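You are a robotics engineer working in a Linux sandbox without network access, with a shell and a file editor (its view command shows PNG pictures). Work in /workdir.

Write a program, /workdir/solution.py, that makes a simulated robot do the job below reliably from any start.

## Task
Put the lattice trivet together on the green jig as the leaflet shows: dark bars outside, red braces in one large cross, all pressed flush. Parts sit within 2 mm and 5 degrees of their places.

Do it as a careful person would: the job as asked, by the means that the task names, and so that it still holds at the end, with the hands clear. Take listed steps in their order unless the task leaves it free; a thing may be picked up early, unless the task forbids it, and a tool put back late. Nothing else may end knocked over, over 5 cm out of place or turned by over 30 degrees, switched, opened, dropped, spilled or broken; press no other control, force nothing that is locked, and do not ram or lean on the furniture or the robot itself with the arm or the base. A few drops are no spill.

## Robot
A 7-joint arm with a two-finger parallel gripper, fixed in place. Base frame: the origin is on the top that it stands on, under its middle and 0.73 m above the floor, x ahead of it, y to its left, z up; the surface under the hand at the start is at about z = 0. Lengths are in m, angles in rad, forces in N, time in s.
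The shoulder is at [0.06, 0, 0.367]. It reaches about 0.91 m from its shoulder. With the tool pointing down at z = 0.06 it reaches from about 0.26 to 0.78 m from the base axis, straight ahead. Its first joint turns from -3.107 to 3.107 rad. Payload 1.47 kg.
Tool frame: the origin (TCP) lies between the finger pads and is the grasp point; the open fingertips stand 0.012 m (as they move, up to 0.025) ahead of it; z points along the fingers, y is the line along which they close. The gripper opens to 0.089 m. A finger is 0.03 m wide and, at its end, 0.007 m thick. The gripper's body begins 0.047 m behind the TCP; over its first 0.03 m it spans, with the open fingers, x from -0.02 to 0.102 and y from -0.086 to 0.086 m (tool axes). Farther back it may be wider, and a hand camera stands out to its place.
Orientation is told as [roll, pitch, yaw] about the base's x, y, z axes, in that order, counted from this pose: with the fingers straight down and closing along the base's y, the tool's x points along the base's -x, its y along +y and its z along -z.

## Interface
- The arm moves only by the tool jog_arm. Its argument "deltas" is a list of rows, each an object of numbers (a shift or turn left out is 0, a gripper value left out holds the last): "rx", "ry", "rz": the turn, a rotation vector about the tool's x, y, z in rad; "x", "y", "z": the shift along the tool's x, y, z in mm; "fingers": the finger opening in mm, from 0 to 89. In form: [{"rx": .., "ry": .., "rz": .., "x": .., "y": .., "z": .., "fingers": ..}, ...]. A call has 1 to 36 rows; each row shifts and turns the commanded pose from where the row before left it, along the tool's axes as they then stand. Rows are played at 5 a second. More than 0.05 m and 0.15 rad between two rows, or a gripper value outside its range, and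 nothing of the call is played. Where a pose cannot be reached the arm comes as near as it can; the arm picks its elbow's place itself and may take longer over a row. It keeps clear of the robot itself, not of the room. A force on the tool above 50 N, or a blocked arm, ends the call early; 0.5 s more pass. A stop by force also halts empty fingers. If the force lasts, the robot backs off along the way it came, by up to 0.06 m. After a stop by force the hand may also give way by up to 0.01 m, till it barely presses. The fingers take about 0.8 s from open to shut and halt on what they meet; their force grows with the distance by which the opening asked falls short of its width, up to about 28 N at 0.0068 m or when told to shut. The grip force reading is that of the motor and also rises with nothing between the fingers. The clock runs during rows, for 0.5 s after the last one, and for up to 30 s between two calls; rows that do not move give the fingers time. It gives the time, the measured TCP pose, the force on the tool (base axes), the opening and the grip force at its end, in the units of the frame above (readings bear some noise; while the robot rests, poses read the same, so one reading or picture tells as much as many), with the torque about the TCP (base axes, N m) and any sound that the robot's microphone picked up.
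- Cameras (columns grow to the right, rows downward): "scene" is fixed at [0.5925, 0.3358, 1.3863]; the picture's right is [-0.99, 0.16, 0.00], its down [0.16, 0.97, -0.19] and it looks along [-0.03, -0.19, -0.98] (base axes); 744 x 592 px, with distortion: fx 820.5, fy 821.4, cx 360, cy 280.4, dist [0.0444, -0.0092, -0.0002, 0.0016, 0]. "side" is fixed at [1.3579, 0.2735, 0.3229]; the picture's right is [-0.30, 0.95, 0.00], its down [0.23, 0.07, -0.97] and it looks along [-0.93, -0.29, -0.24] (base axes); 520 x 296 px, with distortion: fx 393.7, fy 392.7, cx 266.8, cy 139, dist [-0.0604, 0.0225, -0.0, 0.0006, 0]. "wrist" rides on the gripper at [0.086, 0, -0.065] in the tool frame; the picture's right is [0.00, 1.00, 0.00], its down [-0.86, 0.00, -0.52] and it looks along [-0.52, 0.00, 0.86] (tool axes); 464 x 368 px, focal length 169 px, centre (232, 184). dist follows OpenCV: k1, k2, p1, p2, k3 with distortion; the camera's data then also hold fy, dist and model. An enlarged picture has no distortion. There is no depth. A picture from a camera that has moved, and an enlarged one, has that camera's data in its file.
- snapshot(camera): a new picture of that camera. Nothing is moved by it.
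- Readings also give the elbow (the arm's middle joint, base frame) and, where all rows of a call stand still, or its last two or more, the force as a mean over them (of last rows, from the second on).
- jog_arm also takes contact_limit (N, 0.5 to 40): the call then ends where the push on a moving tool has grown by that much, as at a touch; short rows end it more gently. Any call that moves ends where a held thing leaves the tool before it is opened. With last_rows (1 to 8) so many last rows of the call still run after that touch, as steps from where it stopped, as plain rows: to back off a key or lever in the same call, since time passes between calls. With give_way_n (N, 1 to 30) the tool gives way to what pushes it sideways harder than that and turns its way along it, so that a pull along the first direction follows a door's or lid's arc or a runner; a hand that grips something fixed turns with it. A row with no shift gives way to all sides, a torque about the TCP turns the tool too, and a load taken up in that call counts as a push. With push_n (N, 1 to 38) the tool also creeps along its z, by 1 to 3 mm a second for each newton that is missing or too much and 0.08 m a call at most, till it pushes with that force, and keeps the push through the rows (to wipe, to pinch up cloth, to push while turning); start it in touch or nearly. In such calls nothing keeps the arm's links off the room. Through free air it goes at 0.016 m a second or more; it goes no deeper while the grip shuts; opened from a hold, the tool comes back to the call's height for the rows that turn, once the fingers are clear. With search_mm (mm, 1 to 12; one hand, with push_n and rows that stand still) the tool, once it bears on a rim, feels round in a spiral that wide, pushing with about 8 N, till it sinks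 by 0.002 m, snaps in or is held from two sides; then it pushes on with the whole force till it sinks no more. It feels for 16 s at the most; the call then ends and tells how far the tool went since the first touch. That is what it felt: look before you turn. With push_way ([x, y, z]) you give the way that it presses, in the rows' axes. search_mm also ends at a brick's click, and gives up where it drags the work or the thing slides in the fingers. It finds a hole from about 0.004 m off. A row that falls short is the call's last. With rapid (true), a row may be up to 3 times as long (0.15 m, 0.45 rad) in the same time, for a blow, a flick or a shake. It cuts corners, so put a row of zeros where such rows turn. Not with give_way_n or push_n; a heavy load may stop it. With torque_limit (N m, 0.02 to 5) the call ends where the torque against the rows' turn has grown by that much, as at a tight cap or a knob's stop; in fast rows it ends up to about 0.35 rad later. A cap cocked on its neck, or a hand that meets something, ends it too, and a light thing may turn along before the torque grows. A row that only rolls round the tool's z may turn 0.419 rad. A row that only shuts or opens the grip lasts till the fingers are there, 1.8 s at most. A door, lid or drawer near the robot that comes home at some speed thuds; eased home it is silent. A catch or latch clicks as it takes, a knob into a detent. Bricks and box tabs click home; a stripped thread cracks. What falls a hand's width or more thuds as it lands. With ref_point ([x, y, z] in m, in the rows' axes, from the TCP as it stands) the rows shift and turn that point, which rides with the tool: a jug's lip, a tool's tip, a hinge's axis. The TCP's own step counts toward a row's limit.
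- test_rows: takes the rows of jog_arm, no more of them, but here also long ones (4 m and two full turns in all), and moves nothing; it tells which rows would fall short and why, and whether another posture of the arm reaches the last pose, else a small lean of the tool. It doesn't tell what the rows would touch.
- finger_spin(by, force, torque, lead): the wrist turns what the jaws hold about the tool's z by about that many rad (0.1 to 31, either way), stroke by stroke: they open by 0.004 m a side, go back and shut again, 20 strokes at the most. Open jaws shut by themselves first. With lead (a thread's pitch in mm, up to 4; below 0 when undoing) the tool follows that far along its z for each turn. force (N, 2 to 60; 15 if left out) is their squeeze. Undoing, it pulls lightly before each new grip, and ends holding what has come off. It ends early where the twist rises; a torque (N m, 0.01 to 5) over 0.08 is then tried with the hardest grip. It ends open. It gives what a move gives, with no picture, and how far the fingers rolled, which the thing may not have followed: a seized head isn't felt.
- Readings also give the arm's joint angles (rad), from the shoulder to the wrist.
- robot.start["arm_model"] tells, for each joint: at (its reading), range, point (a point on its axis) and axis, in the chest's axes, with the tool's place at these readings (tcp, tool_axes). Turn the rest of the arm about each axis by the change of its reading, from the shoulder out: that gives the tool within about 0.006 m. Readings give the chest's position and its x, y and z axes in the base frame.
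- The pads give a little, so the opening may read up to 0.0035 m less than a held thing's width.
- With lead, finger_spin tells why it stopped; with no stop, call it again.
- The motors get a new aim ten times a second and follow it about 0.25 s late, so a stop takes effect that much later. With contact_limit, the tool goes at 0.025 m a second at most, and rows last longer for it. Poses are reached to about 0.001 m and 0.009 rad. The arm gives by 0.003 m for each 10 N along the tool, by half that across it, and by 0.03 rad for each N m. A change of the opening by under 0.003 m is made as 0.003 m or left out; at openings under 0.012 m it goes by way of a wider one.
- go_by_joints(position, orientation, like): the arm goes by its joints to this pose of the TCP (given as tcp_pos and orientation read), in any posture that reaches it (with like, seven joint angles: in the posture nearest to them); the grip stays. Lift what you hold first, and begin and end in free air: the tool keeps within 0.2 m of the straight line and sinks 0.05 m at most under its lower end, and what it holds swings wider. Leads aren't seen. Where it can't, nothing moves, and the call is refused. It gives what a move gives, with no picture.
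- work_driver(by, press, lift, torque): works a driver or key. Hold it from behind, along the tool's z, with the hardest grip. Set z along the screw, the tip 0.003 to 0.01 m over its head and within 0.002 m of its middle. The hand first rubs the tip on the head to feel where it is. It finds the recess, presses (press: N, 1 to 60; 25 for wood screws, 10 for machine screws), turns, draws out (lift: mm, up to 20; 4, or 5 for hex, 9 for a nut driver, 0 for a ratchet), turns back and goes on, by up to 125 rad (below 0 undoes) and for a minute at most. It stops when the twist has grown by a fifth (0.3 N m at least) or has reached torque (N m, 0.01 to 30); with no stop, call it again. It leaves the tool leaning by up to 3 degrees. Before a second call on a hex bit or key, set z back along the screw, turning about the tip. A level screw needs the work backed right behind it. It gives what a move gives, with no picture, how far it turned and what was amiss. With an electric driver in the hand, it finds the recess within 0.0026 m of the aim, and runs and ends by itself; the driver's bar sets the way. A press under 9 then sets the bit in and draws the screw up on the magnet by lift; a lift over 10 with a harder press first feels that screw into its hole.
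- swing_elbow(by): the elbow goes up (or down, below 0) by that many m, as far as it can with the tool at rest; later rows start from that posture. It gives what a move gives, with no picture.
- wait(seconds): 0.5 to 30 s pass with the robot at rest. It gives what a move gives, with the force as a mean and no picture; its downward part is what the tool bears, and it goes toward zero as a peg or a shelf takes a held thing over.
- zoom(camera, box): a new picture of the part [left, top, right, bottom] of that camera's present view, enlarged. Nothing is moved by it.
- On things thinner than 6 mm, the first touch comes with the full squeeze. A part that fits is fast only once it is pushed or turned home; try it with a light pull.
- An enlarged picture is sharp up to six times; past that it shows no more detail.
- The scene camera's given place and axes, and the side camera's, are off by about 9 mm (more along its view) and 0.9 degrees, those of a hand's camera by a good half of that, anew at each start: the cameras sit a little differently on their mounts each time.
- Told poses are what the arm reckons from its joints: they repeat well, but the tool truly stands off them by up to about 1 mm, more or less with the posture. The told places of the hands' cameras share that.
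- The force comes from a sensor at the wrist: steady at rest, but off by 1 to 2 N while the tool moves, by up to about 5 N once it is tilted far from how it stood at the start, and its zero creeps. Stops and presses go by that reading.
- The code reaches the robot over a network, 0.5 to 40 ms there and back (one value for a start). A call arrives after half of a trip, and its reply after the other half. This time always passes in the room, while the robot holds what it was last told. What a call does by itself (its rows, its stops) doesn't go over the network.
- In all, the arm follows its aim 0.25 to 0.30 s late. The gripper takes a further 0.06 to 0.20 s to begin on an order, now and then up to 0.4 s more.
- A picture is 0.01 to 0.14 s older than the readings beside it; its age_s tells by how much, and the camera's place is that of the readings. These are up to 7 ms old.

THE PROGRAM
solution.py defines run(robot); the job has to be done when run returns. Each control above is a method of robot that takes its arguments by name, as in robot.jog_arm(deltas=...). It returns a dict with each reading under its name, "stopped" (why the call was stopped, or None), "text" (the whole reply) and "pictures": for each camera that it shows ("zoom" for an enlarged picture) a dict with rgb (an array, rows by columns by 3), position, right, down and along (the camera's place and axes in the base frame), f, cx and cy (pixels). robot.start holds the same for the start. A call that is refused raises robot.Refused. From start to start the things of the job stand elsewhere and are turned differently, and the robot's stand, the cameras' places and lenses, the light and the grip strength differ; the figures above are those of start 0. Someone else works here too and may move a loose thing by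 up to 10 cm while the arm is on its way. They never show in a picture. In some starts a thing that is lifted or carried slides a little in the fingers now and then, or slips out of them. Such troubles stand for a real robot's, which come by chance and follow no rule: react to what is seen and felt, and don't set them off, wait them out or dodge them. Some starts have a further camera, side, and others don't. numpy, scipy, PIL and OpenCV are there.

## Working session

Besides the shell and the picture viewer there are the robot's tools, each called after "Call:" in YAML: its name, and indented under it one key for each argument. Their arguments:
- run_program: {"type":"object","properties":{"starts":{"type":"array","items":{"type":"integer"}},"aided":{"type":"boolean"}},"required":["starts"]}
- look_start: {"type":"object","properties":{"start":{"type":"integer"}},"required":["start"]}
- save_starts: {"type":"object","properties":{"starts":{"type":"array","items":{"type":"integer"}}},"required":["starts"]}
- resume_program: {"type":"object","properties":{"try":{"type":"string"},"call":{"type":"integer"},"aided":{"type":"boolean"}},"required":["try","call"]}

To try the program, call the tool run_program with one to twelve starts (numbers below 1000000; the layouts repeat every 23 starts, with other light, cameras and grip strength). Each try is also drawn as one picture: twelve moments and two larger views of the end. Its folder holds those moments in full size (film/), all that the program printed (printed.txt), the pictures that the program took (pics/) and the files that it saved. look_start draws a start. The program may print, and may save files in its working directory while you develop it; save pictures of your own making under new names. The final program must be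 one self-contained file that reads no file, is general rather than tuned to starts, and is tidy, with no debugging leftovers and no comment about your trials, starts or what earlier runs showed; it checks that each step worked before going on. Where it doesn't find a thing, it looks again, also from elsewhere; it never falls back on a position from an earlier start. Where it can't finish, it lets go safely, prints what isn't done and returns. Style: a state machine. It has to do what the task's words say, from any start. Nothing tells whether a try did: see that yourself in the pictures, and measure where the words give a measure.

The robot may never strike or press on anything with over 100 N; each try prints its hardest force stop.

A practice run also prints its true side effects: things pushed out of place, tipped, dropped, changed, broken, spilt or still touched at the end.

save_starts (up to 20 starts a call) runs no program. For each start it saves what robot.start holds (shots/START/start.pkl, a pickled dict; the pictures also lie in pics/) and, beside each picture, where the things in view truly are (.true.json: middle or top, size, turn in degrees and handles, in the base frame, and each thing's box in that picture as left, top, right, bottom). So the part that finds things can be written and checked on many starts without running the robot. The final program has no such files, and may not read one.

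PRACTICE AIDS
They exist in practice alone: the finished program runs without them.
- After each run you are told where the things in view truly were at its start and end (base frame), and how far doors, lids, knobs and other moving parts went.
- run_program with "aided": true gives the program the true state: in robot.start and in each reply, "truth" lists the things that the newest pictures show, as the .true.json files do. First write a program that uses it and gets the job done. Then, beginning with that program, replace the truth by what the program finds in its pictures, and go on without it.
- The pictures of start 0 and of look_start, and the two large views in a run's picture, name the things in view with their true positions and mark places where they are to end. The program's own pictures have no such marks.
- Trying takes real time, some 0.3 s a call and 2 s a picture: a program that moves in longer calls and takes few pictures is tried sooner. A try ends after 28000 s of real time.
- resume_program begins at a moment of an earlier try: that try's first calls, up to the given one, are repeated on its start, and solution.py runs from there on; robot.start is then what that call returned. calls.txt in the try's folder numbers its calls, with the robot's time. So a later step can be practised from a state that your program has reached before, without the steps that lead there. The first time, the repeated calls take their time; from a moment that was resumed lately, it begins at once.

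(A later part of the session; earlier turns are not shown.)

```bash
cd /workdir && wc -l src/*.py && cat src/7_job.py
```

```text
  275 src/1_geometry.py
  374 src/2_vision.py
  170 src/3_arm.py
  298 src/4_bench.py
  357 src/5_hand.py
  142 src/6_fit.py
  199 src/7_job.py
 1815 total


# ---------------------------------------------------------------- the job

PATIENCE = 70


class Job:
    """A state machine: each state is a method that gives the next one."""

    def __init__(self, robot):
        self.arm = Arm(robot)
        self.bench = Bench(self.arm)
        self.handler = Handler(self.arm, self.bench)
        self.fitter = Fitter(self.arm, self.bench, self.handler)
        self.steps = leaflet_steps()
        self.part = None        # the loose part that is being dealt with
        self.hemmed_in = None   # a part for which room is being made
        self.astray = None      # a part that may lie on the jig or on other parts
        self.effort = 0         # the states that have run since the last part went in
        self.searches = self.pressings = 0

    @property
    def step(self):
        return self.steps[len(self.bench.placed)]

    @property
    def seated(self):
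        """The step's part as it will sit on the jig."""
        return self.step.part.at(self.bench.jig.pose @ self.step.part.pose)

    def work(self, state):
        while state:
            print('STATE', state.__name__, len(self.bench.placed))  # DEV
            self.effort += 1
            try:
                state = state() if self.effort < PATIENCE else self.give_up()
            except (Setback, self.arm.robot.Refused) as setback:
                print(f'Setback: {setback}.')
                state = self.recover

    def calibrate(self):
        self.bench.find_jig_from_afar()
        self.bench.measure_jig()
        self.bench.align_scene_camera()
        return self.survey

    def survey(self):
        self.bench.survey()
        return self.choose

    def choose(self):
        """Pick the next thing to do for the step at hand."""
        bench = self.bench
        bench.untwist()
        checkpoint(self)  # DEV
        if len(bench.placed) == len(self.steps):
            return self.finish
        if self.astray:
            return self.rescue
        wanted = self.step.part
        alike = sorted((part for part in bench.loose if part.colour == wanted.colour),
                       key=lambda part: norm(part.place - bench.jig.place))
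        right, side, upside_down = ([part for part in alike if lie_of(part, wanted) == lie]
                                    for lie in ('right', 'side', 'upside down'))
        wanted_so = sum(lie_of(step.part, wanted) == 'upside down' for step in self.steps[len(bench.placed):])
        for state, parts in ((self.take, right), (self.inspect, [part for part in alike if not part.known]),
                             (self.roll_over, side), (self.take, upside_down[wanted_so:])):
            if parts:
                self.part, self.hemmed_in = parts[0], None
                return state
        return self.search

    def search(self):
        """Look for a missing part: in turn with the fixed camera, with the hand camera, and on the jig."""
        self.searches += 1
        if self.searches % 4 == 2:
            self.bench.scan()
        elif self.searches % 4 == 0:
            self.astray = self.step.part.at(shifted(self.bench.jig.pose, (0, 0, HEIGHT)))
        else:
            self.bench.survey()
        return self.choose

    def inspect(self):
        if not self.bench.inspect(self.part):
            self.astray = self.part
        return self.choose

    def take(self):
        if not self.handler.take(self.part, self.step.depth if self.part.known else 6.0):
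            return self.make_room
        if self.part is self.astray:
            self.astray = None
        return self.insert if lie_of(self.part, self.step.part) == 'right' else self.set_down

    def make_room(self):
        """No grasp fits: draw the part nearer, or else take a neighbour out of the way."""
        part, bench = self.part, self.bench
        if lowest([part]) < bench.ground + 3 and self.handler.rake(part):
            if part is self.astray:
                self.astray = None
            return self.survey
        neighbours = [(clearance([part], [other], 110), other) for other in bench.loose if other is not part]
        for gap, other in sorted(neighbours, key=lambda entry: entry[0]):
            if gap < 110 and not other.known:
                self.part = other
                return self.inspect
            if gap < 110 and self.handler.take(other, 7.5):
                self.hemmed_in = part
                return self.set_down
        bench.forget(part)
        raise Setback('a part cannot be gripped where it lies')

    def roll_over(self):
        return self.choose if self.handler.roll_over(self.part, self.step.part) else self.take

    def set_down(self):
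        """Lay the held part down as the next move needs it: far from a hemmed-in part, with room
        for rolling it over, or so that it tips off its wrong side."""
        handler, wanted = self.handler, self.step.part
        lie = lie_of(handler.carried, wanted)
        if self.hemmed_in:
            done = handler.set_down(lambda lying: clearance([lying], [self.hemmed_in], 120) > 110)
        elif lie == 'side':
            done = handler.set_down(lambda lying: handler.can_roll(lying, wanted))
        else:
            done = lie == 'upside down' and (handler.set_down(tilt=0.85) or handler.set_down(tilt=-0.85))
        if not (done or handler.set_down()):
            raise Setback('there is no free place on the bench')
        return self.choose

    def insert(self):
        seat = self.fitter.carry_over(self.step)
        if seat is None:
            return self.set_down
        self.astray, self.pressings = self.seated, 0
        self.fitter.insert(self.step, seat)
        self.handler.let_go(round(self.arm.width) + 8, 15)
        return self.press

    def press(self):
        """Press the part home, feel that it is flush and see that it is in its place."""
        self.pressings += 1
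        if not any(-1.9 < self.fitter.press(self.seated, force) < 1.3 for force in (12, 28)):
            raise Setback(f'the {self.step.name} is not flush')
        if self.pressings == 1 and not self.bench.is_in_place(self.seated):
            raise Setback(f'the {self.step.name} is not seen in its place')
        self.bench.placed.append(self.seated)
        self.astray = None
        self.effort = self.searches = self.pressings = 0
        return self.choose

    def rescue(self):
        """Find a part that has gone astray and take it up, unless it has fallen into its place."""
        self.part = self.astray = self.bench.locate_stray(self.astray)
        if self.part is None:
            return self.survey
        off = norm(self.part.corners[:, None] - self.seated.corners).min(1).max()
        print('    off', off)  # DEV
        if self.part.colour == self.step.part.colour and off < 2.5 and self.pressings < 2:
            self.bench.forget(self.part)
            return self.press
        return self.take

    def recover(self):
        arm, bench, handler = self.arm, self.bench, self.handler
        if handler.held and not arm.gripping:
            held, handler.held = handler.held, None
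            pose = arm.last_grip @ held.pose
            fallen = Body(held.shape, level(*pose[:2, 3], bench.ground + 28, heading_of(pose)), held.colour)
            if clearance([fallen], [bench.jig], 45) < 45:
                self.astray = fallen
        if not handler.held:
            arm.move(shifted(arm.aim, (0, 0, np.clip(110 - arm.aim[2, 3], 0, 70))), step=15.0)
        if len(bench.furniture) == 1:
            return self.calibrate
        bench.untwist(handler.held)
        return self.set_down if handler.held else self.choose if self.astray else self.survey

    def finish(self):
        self.bench.go(self.bench.over_jig(130, back=30))
        self.arm.set_fingers(60); self.arm.look('wrist')  # DEV
        print('The trivet is put together.')

    def give_up(self):
        arm, handler = self.arm, self.handler
        print('Not done:', ', '.join(step.name for step in self.steps[len(self.bench.placed):]) or 'moving clear')
        with suppress(Setback, arm.robot.Refused):
            if handler.held and not handler.set_down():
                arm.move(shifted(arm.aim, (0, 0, -arm.aim[2, 3])), step=4.0, contact_limit=4)
        with suppress(Setback, arm.robot.Refused):
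            arm.set_fingers(min(89.0, arm.width + 9))
            arm.move(shifted(arm.aim, (0, 0, max(0, 150 - arm.aim[2, 3]))))


def run(robot):
    job = Job(robot)
    job.work(job.calibrate)
```

```bash
cd /workdir && cat src/5_hand.py
```

```text
# ---------------------------------------------------------------- taking and setting down

APPROACH = 34.0
EASY_RADIUS = 480.0
PUSH = 4
MIDDLE_TOOTH = PITCH - 12.7


@dataclass
class Grasp:
    pose: np.ndarray
    width: float
    opening: float
    by_touch: bool = False


def between_fingers(pose):
    """Where a part at this pose in the tool frame comes to be once the fingers have closed on it."""
    normal = pose[:3, np.abs(pose[1, :3]).argmax()]
    turn = np.cross(normal * np.sign(normal[1]), (0, 1, 0))
    squared = frame(turn=turn * np.arcsin(norm(turn)) / max(norm(turn), 1e-9)) @ pose
    squared[:3, 3] = pose[:3, 3] * (1, 0, 1)
    return squared


def by_roll(poses, stretch=EASY_STRETCH):
    """Those tool poses that are in reach, the one with the least roll of the wrist first."""
    return sorted((pose for pose in poses if in_reach(pose, stretch)), key=lambda pose: abs(polar(pose)[3]))


def grasps(part, depth, floors):
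    """The grasps that would hold a part, the plainest first; the fingertips stay above one of the `floors`.

    A bar is taken a little off its middle, so that the hand camera sees its near end.
    A brace may also be taken from end to end.
    """
    (length, breadth, height), base = part.extent, part.upright
    shifts = (3, 52, -52, 26, -26, 70, -70, 86, -86) if part.shape is BAR else (0, 8, -8, 16, -16)
    pitches, rolls = np.arange(-6, 7) * 0.13, np.arange(-5, 6) * 0.095
    ways = [(0.2 * abs(shift - 1) + 80 * abs(pitch) + 150 * abs(roll) + 40 * bool(pitch or roll),
             shift, 0, pitch, roll, breadth, 3) for shift, pitch, roll in product(shifts, pitches[1:-1], rolls)]
    if part.shape is not BAR:
        ways += [(80 + 60 * abs(pitch) + 3 * abs(shift), shift, np.pi / 2, pitch, 0, length, 8 - height / 4)
                 for shift, pitch in product((0, 5, -5, 9, -9, 12, -12), pitches)]
    cost, shift, yaw, pitch, roll, width, least_bite, play, deep, floor, half = np.transpose(
        [(*way, *rest) for way, *rest in product(ways, (12, 8, 5), (depth, 3.6), floors, (0, np.pi))])
    axes = base[:3, :3] @ Rotation.from_euler('ZXY', np.c_[yaw + half, roll, pitch]).as_matrix()
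    spots = apply(base, np.c_[shift * np.cos(yaw + half), shift * np.sin(yaw + half), 0 * shift + height / 2 - 5])
    opening, slant = np.round(width + height * np.abs(np.sin(roll))) + play, width / 2 * np.abs(np.sin(roll))
    dip = 15 * np.abs(axes[:, 2, 0]) + (opening / 2 + 7) * np.abs(axes[:, 2, 1])
    wanted, upright = deep - 5 + slant + 15 * np.abs(np.sin(pitch)), np.maximum(axes[:, 2, 2], 0.1)
    sink = np.minimum(wanted, (spots[:, 2] - floor - 1.5 - dip) / upright)
    bite = np.minimum(deep, sink + 5 - slant)
    wrist_roll = wrap(np.arctan2(axes[:, 1, 0], axes[:, 0, 0]) - polar(part.flat @ DOWN)[1])
    usable = (bite > least_bite) & (upright > 0.6) & ((floor == min(floors)) | (sink < wanted))
    for i in np.argsort(cost - play + 40 * np.maximum(0, 6 - bite) + 0.05 * np.abs(wrist_roll)):
        if usable[i]:
            pose = frame(spots[i] + (tip_length(width[i]) - sink[i]) * axes[i, :, 2])
            pose[:3, :3] = axes[i] @ DOWN[:3, :3]
            if in_reach(pose):
                yield Grasp(pose, width[i], int(opening[i]))


def rolls_over(part, wanted):
    """The ways to stand up a part that lies on its side: a lengthwise grasp and the tool's poses after it.

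    The fingers take a brace by its ends and a bar by its middle tooth, and turn it over the edge
    on which it lies. A bar whose teeth must go down is taken with just the fingers' corners.
    """
    notches_up = wanted.pose[2, 2] > 0
    ways = [1] if part.shape is BAR else [1, -1] if part.shape is PLAIN_BRACE else [1 if notches_up else -1]
    lean, turn, corner = (1.1, -1.17, (7.0, 0, 8.45)) if part.shape is BAR and not notches_up else (0, 1.2, (1.2, 0, 0))
    width = MIDDLE_TOOTH if part.shape is BAR else part.shape.size[0]
    opening = round(width) + (4 if part.shape is BAR else 6)
    for way in ways:
        x, y, _ = way * part.pose[:3, 2]
        base = level(*part.place[:2], lowest([part]), np.arctan2(y, x))
        tool = base @ frame(corner, (0, -lean, 0)) @ DOWN @ frame((15, 0, -tip_length(opening)))
        edge = base @ frame((-np.sign(turn) * HEIGHT / 2, 0, 0))
        turned = [shifted(edge @ frame(turn=(0, -angle, 0)) @ inverse(edge) @ tool, (0, 0, 3))
                  for angle in np.linspace(0, turn, 13)]
        leaning = turned[-1] if turn > 0 else tool
        outward = (part.place - SHOULDER) * (1, 1, 0)
        if all(map(in_reach, turned)) and leaning[:3, 2] @ outward < 0.3 * norm(outward):
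            yield Grasp(tool, width, opening, True), turned


def rakes(part):
    """The ways to draw a part toward easier reach with the shut, slanted fingers: a pose and a direction."""
    def strain(place):
        return abs(norm((place - SHOULDER)[:2]) - EASY_RADIUS)

    _, breadth, height = part.extent
    shifts = (0, 30, -30, 60, -60, 82, -82) if part.shape is BAR else (0,)
    for stretch, shift, lean, pitch, flip in product(
            (EASY_STRETCH, 644, FULL_STRETCH), shifts, (0.62, 0.75, 0.88), (0, 0.25, -0.25), (np.eye(4), HALF_TURN)):
        base = part.flat @ flip
        if strain(base[:3, 3] + 50 * base[:3, 1]) < strain(base[:3, 3]) - 15:
            corner = (shift, -breadth / 2 - 3.5 - 4.5 * np.tan(lean), height / 2 - 4.5)
            axes = base @ frame(corner, (-lean, 0, 0)) @ frame(turn=(0, pitch, 0))
            tool = axes @ frame((0, -7, tip_length(0))) @ DOWN
            for pose in by_roll([tool, tool @ HALF_TURN], stretch):
                yield pose, base[:3, 1]


def touches(part):
    """The poses in which the shut fingertips rest on top of a part, upright or slanted for more reach."""
    azimuth = polar(part.flat @ DOWN)[1]
    tangent = np.array([np.sin(azimuth), -np.cos(azimuth), 0])
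    length, breadth, height = part.extent
    tip = np.array(list(product((-15, 15), (-7, 7), [tip_length(0)])))
    for stretch, along, lean, across in product((EASY_STRETCH, FULL_STRETCH), (0, 0.28, -0.28, 0.45, -0.45),
                                                (0, 0.35, 0.62, 0.75, 0.88, -0.35), (0, 0.25, -0.25)):
        spot = apply(part.upright, (along * length, across * breadth, height / 2))
        poses = []
        for quarters in range(4):
            heading = (azimuth if lean else heading_of(part.pose)) + quarters * np.pi / 2
            axes = frame(turn=lean * tangent) @ level(0, 0, 0, heading) @ DOWN
            corners = apply(axes, tip)
            poses.append(shifted(axes, spot - corners[corners[:, 2] < corners[:, 2].min() + 0.1].mean(0)))
        yield from by_roll(poses, stretch)


class Handler:
    """Takes parts off the bench, sets them down, and keeps track of the one in the fingers."""

    def __init__(self, arm, bench):
        self.arm, self.bench = arm, bench
        self.held = None
        self.tried_grasps, self.bad_places = [], []

    @property
    def carried(self):
        return self.held.at(self.arm.pose @ self.held.pose)

    def has_room(self, pose, opening, part):
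        """Whether the hand fits there; when it leans far to the side, the elbow swings out and needs room too."""
        hand, (stand, *beside) = hand_at(pose, opening), self.bench.furniture
        margin = 4 + 200 * max(0, abs(polar(pose)[4]) - 0.45)
        return (clearance(hand, self.bench.solids(part), 2) > 1.2 and clearance(hand, [stand], 5) > 4
                and clearance(hand, beside, margin + 1) > margin)

    def may_work(self, grasp, part):
        """Whether a grasp has room, and differs from those that have failed since a part was last lifted."""
        spare = round((grasp.opening - grasp.width - 5) / 2)
        return (all(apart(grasp.pose, pose) > 10 for pose in self.tried_grasps)
                and self.has_room(grasp.pose, grasp.opening + spare, part))

    def approach(self, grasp, then=()):
        """Go to where a grasp begins, if there is a way to it and on through the poses that follow."""
        path = self.bench.route(grasp.pose @ frame((0, 0, -APPROACH)), then=[grasp.pose, *then])
        if path:
            self.tried_grasps.append(grasp.pose)
            self.arm.travel(*path, step=45.0, opening=grasp.opening)
        return bool(path)

    def grip(self, part, grasp):
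        """Make sure that the part still lies there, and close the fingers on it."""
        arm, bench, before = self.arm, self.bench, part.flat
        bench.forget(part)
        print('    grasp', polar(grasp.pose), grasp.opening, (inverse(before) @ grasp.pose)[:3, 3])  # DEV
        if not bench.refit(bench.close_ups(part), part, 5):
            raise Setback('the part is not where it was')
        moved = level(*part.place, heading_of(part.pose)) @ inverse(level(*before[:3, 3], heading_of(before)))
        tool = moved @ grasp.pose
        way = np.array([0, 0, -1]) if grasp.by_touch else tool[:3, 2]
        arm.settle(shifted(tool, -16 * way))
        if grasp.by_touch:
            arm.move(shifted(arm.aim, 18 * way), step=1.0, contact_limit=2.5)
            print('    touch', arm.pose[:3, 3] - tool[:3, 3], arm.stopped is not None)  # DEV
        else:
            arm.move(shifted(arm.aim, 16 * way), step=2.0, contact_limit=6)
        if (tool[:3, 3] - arm.pose[:3, 3]) @ way > 2.5:
            self.let_go(grasp.opening)
            raise Setback('the fingers met something on their way down')
        arm.move(opening=0.0, rest=1)
        if not max(EMPTY, grasp.width - 8) < arm.width < grasp.width + 3:
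            self.let_go(grasp.opening)
            raise Setback('the fingers did not close on the part')
        self.held = part.at(between_fingers(inverse(arm.pose) @ part.pose))

    def take(self, part, depth):
        """Grip a part and lift it; False if no grasp fits."""
        arm = self.arm
        floors = (self.bench.ground, self.bench.jig.place[2] + HEIGHT)
        roomy = (grasp for grasp in grasps(part, depth, floors) if self.may_work(grasp, part))
        grasp = next(filter(self.approach, islice(roomy, 30)), None)
        if grasp is None:
            return False
        self.grip(part, grasp)
        arm.travel(shifted(arm.aim, (0, 0, 6)), shifted(arm.aim, (0, 0, 30)), step=6.0)
        self.tried_grasps = []
        self.measure_held(self.bench.close_ups(self.carried))
        return True

    def let_go(self, opening, retreat=APPROACH):
        self.arm.set_fingers(opening)
        self.held = None
        self.arm.travel(self.arm.aim @ frame((0, 0, -retreat)), step=10.0)

    def measure_held(self, views):
        """Find how the part sits in the fingers. Its depth and tilt are only changed when it has clearly slid."""
        others, axes = self.bench.solids(), np.abs(self.held.pose[:3, :3].T)
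        loose = np.r_[axes @ (3, 0.5, 3), axes @ (0.002, 0.05, 0.004)]
        tight = np.r_[axes @ (2, 0.5, 0.05), axes @ (0.001, 0.0005, 0.004)]

        def attempt(spread, reaches):
            part = self.carried
            support = fit(views, [part], others, spread, reaches)
            return part, support - 0.3 * (end_support(views, part, others) < 0.55)

        steady, steady_support = attempt(tight, (3, 1.5, 1, 0.8))
        slid, support = attempt(loose, (4, 2, 1.2, 0.8))
        far = None  # DEV
        if support < 0.72:
            far, far_support = attempt(2.5 * loose, (14, 10, 6, 4, 2, 1.2, 0.8))
            if far_support > support + 0.15:
                slid, support = far, far_support
        along, _, down = ((slid.corners - steady.corners) @ self.arm.pose[:3, :3]).T
        has_slid = support > steady_support + 0.03 and down.mean() > -1.5 and (down.max() > 2.6 or abs(along.mean()) > 2)
        d = inverse(self.arm.pose) @ slid.pose  # DEV
        print('    held', 'SLID' if has_slid else 'same', 'far' * (slid is far), round(steady_support, 2), round(support, 2), round(down.max(), 2), 'ends', round(end_support(views, slid, others), 2), d[:3, 3], 'd', (d - self.held.pose)[:3, 3], 1000 * turn_of(d @ inverse(self.held.pose)))  # DEV
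        self.held.pose = inverse(self.arm.pose) @ (slid if has_slid else steady).pose

    def resting_places(self, tilt):
        """Poses on bare table, with room all round, where the held part could lie; the nearest first."""
        bench, part = self.bench, self.carried
        rest = frame(turn=(part.quarters * np.pi / 2 + tilt, 0, 0))
        z = bench.ground - lowest([part.at(rest)])
        middle, roll = polar(bench.over_jig(0))[1], polar(self.arm.aim)[3]
        half = part.shape.size[0] / 2 + 15
        footprint = np.array(list(product(np.linspace(-half, half, 15), (-25, -12, 0, 12, 25), [-z])))
        options = []
        for radius, swing, eighths in product(range(330, 640, 40), np.arange(-1.5, 1.51, 0.1), range(8)):
            pose = from_polar(radius, middle + swing, z, eighths * np.pi / 4) @ DOWN @ rest
            tool, place = pose @ inverse(self.held.pose), pose[:3, 3]
            if in_reach(tool) and all(norm(place - bad) > 100 for bad in self.bad_places):
                _, _, _, new_roll, _, lean_y = polar(tool)
                turn = abs(new_roll - roll) + abs(new_roll) + 15 * max(0, -lean_y - 0.25)
                options.append((norm(place - part.place) + norm(place - bench.jig.place) + 60 * turn, pose))
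        for _, pose in sorted(options, key=lambda option: option[0]):
            lying = part.at(pose)
            if (clearance([lying], bench.solids(), 30) > 28 and clearance([lying], bench.furniture, 100) > 90
                    and share(bench.scene_views, apply(lying.flat, footprint), ['table'], bench.furniture[:2]) > 0.95):
                yield pose

    def set_down(self, suits=None, tilt=0.0):
        """Lay the held part on a free place from which it can be taken plainly.

        With a `tilt` it is stood on its edge, from where it tips onto its side.
        """
        arm, bench = self.arm, self.bench
        places = (pose for pose in self.resting_places(tilt) if suits is None or suits(self.held.at(pose)))
        for pose in islice(places, 25):
            tool = pose @ inverse(self.held.pose)
            roomy = self.has_room(tool, round(arm.width) + 9, None)
            path = roomy and bench.route(shifted(tool, (0, 0, 20)), self.held, then=[tool])
            if path:
                break
        else:
            return False
        arm.travel(*path, step=45.0)
        self.measure_held(bench.close_ups(self.carried))
        tool = pose @ inverse(self.held.pose)
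        arm.travel(shifted(tool, (0, 0, 20)), rest=0)
        arm.move(shifted(tool, (0, 0, -5)), step=2.0, contact_limit=4)
        print('    down', arm.pose[2, 3] - tool[2, 3])  # DEV
        if arm.pose[2, 3] - tool[2, 3] > 7:
            self.bad_places.append(pose[:3, 3])
            arm.travel(shifted(arm.aim, (0, 0, 25)))
            raise Setback('the place on the bench is not free')
        bench.loose.append(Body(self.held.shape, pose, self.held.colour, self.held.known and not tilt))
        self.let_go(round(arm.width) + 9)
        return True

    def roomy_rolls(self, part, wanted):
        return [(grasp, turned) for grasp, turned in rolls_over(part, wanted)
                if all(self.has_room(pose, grasp.opening, part) for pose in turned[::4])]

    def can_roll(self, part, wanted):
        return any(self.arm.try_out([shifted(grasp.pose, (0, 0, 120)), *turned])[0]
                   for grasp, turned in self.roomy_rolls(part, wanted))

    def roll_over(self, part, wanted):
        """Stand up a part that lies on its side; False if that cannot be done where it lies."""
        arm = self.arm
        for grasp, turned in self.roomy_rolls(part, wanted):
            if all(apart(grasp.pose, pose) > 3 for pose in self.tried_grasps) and self.approach(grasp, turned):
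                self.grip(part, grasp)
                arm.travel(*(arm.aim @ inverse(grasp.pose) @ pose for pose in turned))
                arm.move(shifted(arm.aim, (0, 0, -6)), step=0.5, contact_limit=2)
                print('    rolled', lowest([self.carried]) - self.bench.ground, lowest(hand_at(arm.pose, round(grasp.width))) - self.bench.ground, self.carried.pose[2], arm.stopped is not None)  # DEV
                self.bench.loose.append(Body(part.shape, self.carried.flat, part.colour))
                self.let_go(grasp.opening)
                return True
        return False

    def rake(self, part):
        """Draw a part to where it can be gripped; False if there is no way or no room for that."""
        arm, bench = self.arm, self.bench
        for pose, way in islice((rake for rake in rakes(part) if self.has_room(rake[0], 0, part)), 30):
            pull = 0
            while pull < 90 and self.has_room(shifted(pose, (pull + 10) * way), 0, part) and clearance(
                    [part.at(shifted(part.pose, (pull + 10) * way))], bench.obstacles(part)) > 14:
                pull += 10
            end = shifted(pose, (pull + 4) * way)
            path = pull >= 20 and bench.route(shifted(pose, (0, 0, 22)), then=[pose, end])
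            if path:
                print('    rake', polar(pose), pull)  # DEV
                arm.travel(*path, step=45.0, opening=0.0)
                bench.forget(part)
                arm.move(pose, step=2.0, contact_limit=4)
                if arm.gap(pose) < 4:
                    arm.move(shifted(arm.aim, (pull + 4) * way), step=5.0, contact_limit=10)
                arm.travel(shifted(arm.aim, (0, 0, 30) - 6 * way), step=10.0)
                return True
        return False

    def way_out(self, part):
        """The shift that takes a part furthest toward free table and easy reach; None if there is none."""
        obstacles = self.bench.obstacles(part)

        def room(shift):
            return clearance([part.at(shifted(part.pose, shift))], obstacles, 30)

        def merit(shift):
            return 2 * room(shift) - max(0, abs(norm((part.place + shift - SHOULDER)[:2]) - EASY_RADIUS) - 120)

        least, shifts = min(room((0, 0, 0)) - 0.5, 14), []
        for angle in heading_of(part.pose) + np.arange(16) * np.pi / 8:
            way = np.outer(np.arange(10, 91, 10), (np.cos(angle), np.sin(angle), 0))
            shifts += list(takewhile(lambda shift: room(shift) > least, way))[1:]
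        return max(shifts, key=lambda shift: merit(shift) - 0.1 * norm(shift), default=None)

    def drag(self, part):
        """Slide a part under the fingertips to where it can be gripped; False if there is no way for that."""
        arm, bench, shift = self.arm, self.bench, self.way_out(part)
        if shift is None:
            return False
        roomy = (pose for pose in touches(part)
                 if all(self.has_room(shifted(pose, t * shift + (0, 0, 1)), 0, part) for t in (0, 0.5, 1)))
        for pose in islice(roomy, 30):
            path = bench.route(shifted(pose, (0, 0, 22)), then=[pose, shifted(pose, shift)])
            if path:
                print('    drag', polar(pose), shift, part.place)  # DEV
                arm.travel(*path, step=45.0, opening=0.0)
                bench.forget(part)
                arm.move(shifted(pose, (0, 0, -4)), step=1.5, contact_limit=3)
                if arm.gap(pose) < 3:
                    arm.move(shifted(arm.aim, shift), step=5.0, contact_limit=12, push_n=PUSH,
                             push_way=list(-arm.aim[2, :3]))
                arm.aim = arm.pose
                arm.travel(shifted(arm.aim, (0, 0, 30)), step=10.0)
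                return True
        return False
```

```bash
cd /workdir && cat src/1_geometry.py src/3_arm.py
```

```text
"""Put the lattice trivet together on the green jig, in the order of the leaflet.

Lengths are in mm and poses are 4x4 matrices in the base frame. A part's frame
lies at its middle, with x along it and z toward its notches. The jig's frame
lies on the middle of its plate, with x along the lower bars.
"""
import re
from contextlib import suppress
from dataclasses import dataclass
from functools import cached_property, lru_cache
from itertools import islice, product, takewhile

import cv2
import numpy as np
from scipy.ndimage import gaussian_filter1d
from scipy.spatial.transform import Rotation

PITCH = 52.0
LINES = PITCH * np.array([-1.5, -0.5, 0.5, 1.5])
HEIGHT = 16.0
PLATE = np.array([240.0, 220.0, 12.0])
LEAFLET_WIDTH, LEAFLET_LENGTH, LEAFLET_SLOPE = 425.0, 305.0, np.radians(60)
SHOULDER = np.array([60.0, 0.0, 367.0])
DOWN = np.diag([1.0, -1.0, -1.0, 1.0])
HALF_TURN = np.diag([-1.0, -1.0, 1.0, 1.0])


# ---------------------------------------------------------------- geometry

def frame(xyz=(0, 0, 0), turn=(0, 0, 0)):
    pose = np.eye(4)
    pose[:3, :3] = Rotation.from_rotvec(turn).as_matrix()
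    pose[:3, 3] = xyz
    return pose


def level(x, y, z, heading):
    return frame((x, y, z), (0, 0, heading))


def shifted(pose, by):
    return frame(by) @ pose


def inverse(pose):
    return np.linalg.inv(pose)


def apply(pose, points):
    return np.asarray(points, float) @ pose[:3, :3].T + pose[:3, 3]


def turn_of(pose):
    return Rotation.from_matrix(pose[:3, :3]).as_rotvec()


def heading_of(pose):
    return np.arctan2(pose[1, 0], pose[0, 0])


def wrap(angle):
    return (angle + np.pi) % (2 * np.pi) - np.pi


def norm(vectors):
    return np.linalg.norm(vectors, axis=-1)


def apart(pose, other):
    """The distance between two poses, with 0.01 rad counted as a millimetre."""
    off = inverse(pose) @ other
    return norm(off[:3, 3]) + 100 * norm(turn_of(off))


def prism(outline, low, high, axis):
    """The two caps of a convex outline that is drawn out along an axis."""
    outline = np.array(outline, float)
    return np.array([np.insert(outline, axis, end, axis=1) for end in (low, high)])


def box(x0, x1, y0, y1, z0, z1):
    return prism([(x0, y0), (x1, y0), (x1, y1), (x0, y1)], z0, z1, 2)


def tooth(a, b, base, top, chamfer):
    return [(a, base), (b, base), (b, top - chamfer), (b - chamfer, top),
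            (a + chamfer, top), (a, top - chamfer)]


def between_slots(end, slot):
    marks = [-end] + [line + side * slot / 2 for line in LINES for side in (-1, 1)] + [end]
    return zip(marks[::2], marks[1::2])


class Shape:
    """A union of convex solids, with points strung along their edges."""

    def __init__(self, solids, spacing=3.0, rounding=0.0):
        self.solids, self.rounding = solids, rounding
        self.corners = np.concatenate([solid.reshape(-1, 3) for solid in solids])
        self.size = np.ptp(self.corners, axis=0)
        faces, points, tangents = [], [], []
        for solid in solids:
            ahead = np.roll(solid, -1, axis=1)
            cap = np.cross(solid[0, 1] - solid[0, 0], solid[0, 2] - solid[0, 0])
            normals = np.vstack([np.cross(ahead[0] - solid[0], solid[1] - solid[0]), cap, cap])
            spots = np.vstack([solid[0], solid[:, 0]])
            outward = np.sign(((spots - solid.mean((0, 1))) * normals).sum(1))
            normals *= (outward / norm(normals))[:, None]
            faces.append(np.c_[normals, (normals * spots).sum(1)])
            for a, b in zip(np.vstack([*solid, solid[0]]), np.vstack([*ahead, solid[1]])):
                count = int(norm(b - a) / spacing + 0.1)
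                points += [a + (b - a) * (i + 0.5) / count for i in range(count)]
                tangents += [(b - a) / norm(b - a)] * count
        most = max(map(len, faces))
        self.faces = np.array([np.pad(f, ((0, most - len(f)), (0, 0)), 'edge') for f in faces])
        self.points, self.tangents = np.array(points), np.array(tangents)
        self.skin = np.vstack([self.points, self.corners])

    def cast(self, origin, rays):
        """How far each ray runs till it meets the shape, and the normal there."""
        slope = np.tensordot(rays, self.faces[..., :3], (1, 2))
        slope[np.abs(slope) < 1e-12] = 1e-12
        run = (self.faces[..., 3] - self.faces[..., :3] @ origin) / slope
        entering = np.where(slope < 0, run, -np.inf)
        enter, leave = entering.max(2), np.where(slope > 0, run, np.inf).min(2)
        enter[(enter > leave) | (enter < 0)] = np.inf
        index, solid = np.arange(len(rays)), enter.argmin(1)
        return enter[index, solid], self.faces[solid, entering[index, solid].argmax(1), :3]

    def distance(self, points):
        """How far outside the shape each point lies at least; negative inside."""
        return (np.tensordot(points, self.faces[..., :3], (1, 2)) - self.faces[..., 3]).max(2).min(1)


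def bar_shape():
    teeth = [box(a, b, -6, 6, 0, 8) for a, b in between_slots(98, 12.7)]
    return Shape([box(-98, 98, -6, 6, -8, 0)] + teeth, rounding=0.8)


def brace_shape(notched):
    outline = [(22.8, -5), (27.75, 0), (22.8, 5), (-22.8, 5), (-27.75, 0), (-22.8, -5)]
    if not notched:
        return Shape([prism(outline, -8, 8, 2)], 2.0, 0.8)
    half = np.array(outline[:3] + [(5.3, 5), (5.3, -5)])
    return Shape([prism(outline, -8, 0, 2), prism(half, 0, 8, 2), prism(-half, 0, 8, 2)], 2.0, 0.8)


def jig_shape():
    x, y = PLATE[:2] / 2 - 0.6
    solids = [box(-x, x, -y, y, -PLATE[2], 0)]
    for side in (-1, 1):
        rail = np.array([(98.25, 0), (108.3, 0), (108.3, 6), (99.75, 6), (98.25, 4.5)]) * (side, 1)
        solids.append(prism(rail, -94.05, 94.05, 1))
        solids += [prism(tooth(a, b, 0, 6, 1.5), side * 87.2, side * 97.9, 0)
                   for a, b in between_slots(94.05, 12.5)]
    return Shape(solids)


def leaflet_shape():
    """The leaflet on its stand; the frame lies on its front edge, with y toward the back."""
    back, top = LEAFLET_LENGTH * np.cos(LEAFLET_SLOPE), LEAFLET_LENGTH * np.sin(LEAFLET_SLOPE)
    wedge = [(-6, 0), (back + 40, 0), (back + 40, top + 15), (back - 20, top + 15)]
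    return Shape([prism(wedge, -LEAFLET_WIDTH / 2 - 8, LEAFLET_WIDTH / 2 + 8, 0)], 20)


def tip_length(opening):
    """How far the fingertips stand ahead of the TCP; the fingers swing on 55 mm links."""
    return np.sqrt(55.0 ** 2 - (opening / 2 - 8.9) ** 2) - 30.0


@lru_cache(maxsize=None)
def finger_shape(opening, margin=0.0):
    gap, tip = opening / 2, tip_length(opening)
    solids = []
    for side in (-1, 1):
        for thick, end in ((7, tip), (13, tip - 14)):
            solids.append(box(-15 - margin, 15 + margin, side * (gap - margin / 2),
                              side * (gap + thick + margin), tip - 42, end + margin))
    return Shape(solids, 4.0)


@lru_cache(maxsize=None)
def palm_shape(opening):
    """Knuckles, body, camera and wrist, in the tool frame."""
    gap, tip = opening / 2, tip_length(opening)
    bulge = 57 + 0.33 * opening
    knuckle = np.array([(gap, tip - 40), (gap + 19, tip - 40), (bulge, -54), (bulge, -62), (52, -85), (gap / 2, -85)])
    return Shape([prism(knuckle, -17, 17, 0), prism(knuckle * (-1, 1), -17, 17, 0),
                  prism([(-24, -52), (24, -52), (40, -150), (-40, -150)], -54, 54, 1),
                  box(-62, -36, -22, 22, -135, -90), box(-50, 50, -50, 50, -290, -150)], 12.0)


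BAR, PLAIN_BRACE, NOTCHED_BRACE = bar_shape(), brace_shape(False), brace_shape(True)
JIG, LEAFLET = jig_shape(), leaflet_shape()
CAMERA = Shape([box(68, 104, -14, 14, -84, -46)], 12.0)
BEHIND_LEAFLET = Shape([box(-900, 900, 200, 400, 0, 900)], 400)
STAND = Shape([box(-170, 132, -125, 235, 60, 102), box(-10, 126, -66, 66, 0, 440)], 50)


@dataclass(eq=False)
class Body:
    shape: Shape
    pose: np.ndarray
    colour: str = 'other'
    known: bool = False

    @property
    def place(self):
        return self.pose[:3, 3]

    @property
    def corners(self):
        return apply(self.pose, self.shape.corners)

    @property
    def flat(self):
        """The frame at its middle that has x along it and y level."""
        return level(*self.place, heading_of(self.pose)) @ frame(turn=(0, -np.arcsin(self.pose[2, 0]), 0))

    @property
    def quarters(self):
        """By how many quarter turns about its length it lies turned over."""
        return round(np.arctan2(self.pose[2, 1], self.pose[2, 2]) / (np.pi / 2))

    @property
    def upright(self):
        """The frame at its middle that has x along it and z out of its uppermost face."""
        return self.pose @ frame(turn=(-self.quarters * np.pi / 2, 0, 0))

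    @property
    def extent(self):
        """Its length, breadth and height as it lies."""
        return np.ptp(apply(inverse(self.upright), self.corners), axis=0)

    def distance(self, points):
        return self.shape.distance(apply(inverse(self.pose), points))

    def at(self, pose):
        return Body(self.shape, pose, self.colour, self.known)


def cast(bodies, origin, rays):
    """For each ray: the distance to the first body, the normal there and that body's index."""
    runs, normals, hit = np.full(len(rays), 1e6), np.zeros((len(rays), 3)), np.full(len(rays), -1)
    for index, body in enumerate(bodies):
        axes = body.pose[:3, :3]
        run, normal = body.shape.cast((origin - body.place) @ axes, rays @ axes)
        nearer = run < runs
        runs[nearer], normals[nearer], hit[nearer] = run[nearer], normal[nearer] @ axes.T, index
    return runs, normals, hit


def hand_at(pose, opening):
    return [Body(finger_shape(opening), pose), Body(palm_shape(opening), pose), Body(CAMERA, pose)]


def clearance(movers, obstacles, enough=20.0):
    """The least distance between two groups of bodies, as far as it is under `enough`."""
    least = enough
    boxes = [(corners.min(0), corners.max(0)) for corners in (body.corners for body in obstacles)]
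    for mover in movers:
        corners = mover.corners
        low, high = corners.min(0), corners.max(0)
        for obstacle, (other_low, other_high) in zip(obstacles, boxes):
            if max((low - other_high).max(), (other_low - high).max()) < least:
                for a, b in ((mover, obstacle), (obstacle, mover)):
                    least = min(least, a.distance(apply(b.pose, b.shape.skin)).min())
    return least


def lowest(bodies):
    return min(body.corners[:, 2].min() for body in bodies)


# ---------------------------------------------------------------- the arm

ROLL_LIMIT = 2.55
EASY_STRETCH, FULL_STRETCH = 640.0, 648.0
EMPTY = 4.0


class Setback(Exception):
    """A step has not worked."""


def polar(pose):
    """A tool pose as radius, azimuth, height, roll of the wrist and two angles of lean."""
    x, y = pose[:2, 3] - SHOULDER[:2]
    azimuth = np.arctan2(y, x)
    local = level(0, 0, 0, -azimuth) @ pose
    lean = np.cross((0, 0, -1), local[:3, 2])
    lean *= np.arccos(np.clip(-local[2, 2], -1, 1)) / max(norm(lean), 1e-9)
    return np.array([np.hypot(x, y), azimuth, pose[2, 3], heading_of(frame(turn=-lean) @ local), *lean[:2]])


def from_polar(radius, azimuth, z, roll=0.0, lean_x=0.0, lean_y=0.0):
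    turned = level(*SHOULDER[:2], 0, azimuth)
    return turned @ frame((radius, 0, z), (lean_x, lean_y, 0)) @ level(0, 0, 0, roll) @ DOWN


def in_reach(pose, stretch=EASY_STRETCH):
    """Whether the wrist's roll and its distance from the shoulder allow a tool pose."""
    axis = pose[:3, 2]
    outward = (pose[:3, 3] - SHOULDER) * (1, 1, 0)
    outward -= axis * (outward @ axis)
    wrist = pose[:3, 3] - 247 * axis - 76 * outward / norm(outward)
    return abs(polar(pose)[3]) < ROLL_LIMIT and 124 < norm(wrist - SHOULDER) < stretch


def straight(start, end, step):
    """Poses on the straight way between two, a row apart."""
    turn = turn_of(inverse(start) @ end)
    count = int(np.ceil(max(norm(end[:3, 3] - start[:3, 3]) / step, norm(turn) / 0.14, 1e-9)))
    return [shifted(start @ frame(turn=t * turn), t * (end[:3, 3] - start[:3, 3]))
            for t in np.arange(1, count + 1) / count]


def rows_along(start, path):
    steps = [inverse(a) @ b for a, b in zip([start] + path, path)]
    return [dict(zip(('x', 'y', 'z', 'rx', 'ry', 'rz'), map(float, np.r_[step[:3, 3], turn_of(step)])))
            for step in steps]


class Arm:
    """The robot's controls in mm and poses; `aim` is the commanded pose and `pose` the measured one."""

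    def __init__(self, robot):
        self.robot = robot
        self.read(robot.start)
        self.aim, self.opening = self.pose, self.width
        self.gripping, self.last_grip = False, self.pose
        self.told_mount = inverse(self.pose) @ told_camera_pose(robot.start['pictures']['wrist'])
        self.mount, self.scene_error = self.told_mount, np.eye(4)
        self.first_pictures = robot.start['pictures']
        self.gains = {name: white_balance(picture['rgb']) for name, picture in self.first_pictures.items()}

    def read(self, reply):
        self.pose = frame(1000 * np.asarray(reply['tcp_pos']))
        self.pose[:3, :3] = Rotation.from_euler('xyz', reply['orientation']).as_matrix() * (-1, 1, -1)
        self.force = np.asarray(reply.get('mean force', reply['wrist_force']), float)
        self.moment = np.asarray(reply['moment'], float)
        self.width = 1000 * reply['width']
        self.joints = np.asarray(reply['joint angles'])
        self.stopped = reply['stopped']

    @property
    def twisted(self):
        """Whether the elbow has swung aside or the wrist has turned over."""
        return max(abs(self.joints[2]), abs(self.joints[4])) > 0.9 or self.joints[5] < 0

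    def move(self, *poses, step=40.0, opening=None, rest=2, **limits):
        """Go through the poses on straight lines; tells whether the way was gone to its end."""
        path = [self.aim]
        for pose in poses:
            path += straight(path[-1], pose, step)
        path = path[1:] + path[-1:] * rest
        self.opening = self.opening if opening is None else opening
        for first in range(0, len(path), 36):
            part = path[first:first + 36]
            rows = [dict(row, fingers=float(self.opening)) for row in rows_along(self.aim, part)]
            before = self.pose
            self.read(self.robot.jog_arm(deltas=rows, **limits))
            gripped, self.gripping = self.gripping, self.opening == 0 and self.width > EMPTY
            if gripped and self.opening == 0 and not self.gripping:
                self.aim, self.last_grip = self.pose, self.pose if self.stopped else before
                raise Setback('the part has slipped out of the fingers')
            if self.stopped:
                fine = [p for a, b in zip([self.aim] + part, part) for p in straight(a, b, 0.5)]
                self.aim = min(fine, key=self.gap)
                if self.gap(self.aim) > 4:
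                    self.aim = self.pose
                return False
            self.aim = part[-1]
        return True

    def gap(self, pose):
        return apart(self.pose, pose)

    def travel(self, *poses, **options):
        """A move through free air that has to arrive."""
        arrived = self.move(*poses, **options)
        gap = self.gap(self.aim)
        if gap > 2:
            self.aim = self.pose
        if not arrived or gap > 10:
            raise Setback(f'the arm did not arrive ({self.stopped})')

    def settle(self, pose):
        """Correct the pose finely. The motors ignore small steps, so the way leads over a detour."""
        aim = pose @ inverse(self.pose) @ self.aim
        self.travel(shifted(aim, (0, 0, 4)) @ frame(turn=(0.03, 0, 0)), aim, step=2.0)

    def set_fingers(self, opening):
        self.move(opening=opening, rest=4)

    def try_out(self, path):
        """Whether the arm can follow a whole path, and whether it gets to the last pose."""
        marks = [path[i] for i in np.unique(np.linspace(0, len(path) - 1, 34).round().astype(int))]
        try:
            verdict = self.robot.test_rows(deltas=rows_along(self.aim, marks))['text'].split('(')[0]
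        except self.robot.Refused:
            return False, True
        fine = 'fall short' not in verdict
        return fine, fine or str(len(marks)) not in re.findall(r'\d+', verdict)

    def straighten(self, pose):
        """Go to a pose high in the air with the elbow upright."""
        _, azimuth, _, roll, _, _ = polar(pose)
        orientation = Rotation.from_matrix(pose[:3, :3] * (-1, 1, -1)).as_euler('xyz')
        try:
            self.read(self.robot.go_by_joints(position=list(pose[:3, 3] / 1000), orientation=list(orientation),
                                              like=[azimuth, -0.3, 0, 1.7, 0, 1.0, -roll]))
        except self.robot.Refused as refusal:
            raise Setback(f'the arm cannot change its posture ({refusal})')
        self.aim = pose if self.gap(pose) < 3 else self.pose

    def lens(self, camera, pose=None):
        """A camera's whole view, without a new picture."""
        return self.view(camera, self.first_pictures[camera], self.pose if pose is None else pose)

    def view(self, camera, picture, pose):
        if camera == 'scene':
            return View(picture, self.gains[camera], self.scene_error, told_camera_pose(picture))
        width = round(self.width)
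        hand = [Body(finger_shape(width, 1.5), pose), Body(palm_shape(width), pose)]
        return View(picture, self.gains[camera], pose, self.mount, hand)

    def look(self, camera, points=None, border=12.0):
        """A picture that is enlarged about the points, with a border in mm."""
        lens = self.lens(camera)
        middle, size = lens.size / 2, lens.size
        if points is not None:
            pixels = np.clip(lens.project(points), 0, lens.size)
            extent = np.ptp(pixels, axis=0) + 2 * border * lens.f / norm(points - lens.eye).min()
            size = lens.size * np.clip((extent / lens.size).max(), 1 / 6, 1)
            middle = np.clip((pixels.min(0) + pixels.max(0)) / 2, size / 2, lens.size - size / 2)
        corners = np.clip(np.r_[middle - size / 2, middle + size / 2], 0, np.tile(lens.size, 2))
        picture = self.robot.zoom(camera=camera, box=[float(c) for c in corners])['pictures']['zoom']
        if camera == 'wrist':
            self.pose = self.pose.copy()
            self.pose[:3, :3] = (told_camera_pose(picture) @ inverse(self.told_mount))[:3, :3]
        return self.view(camera, picture, self.pose)
```

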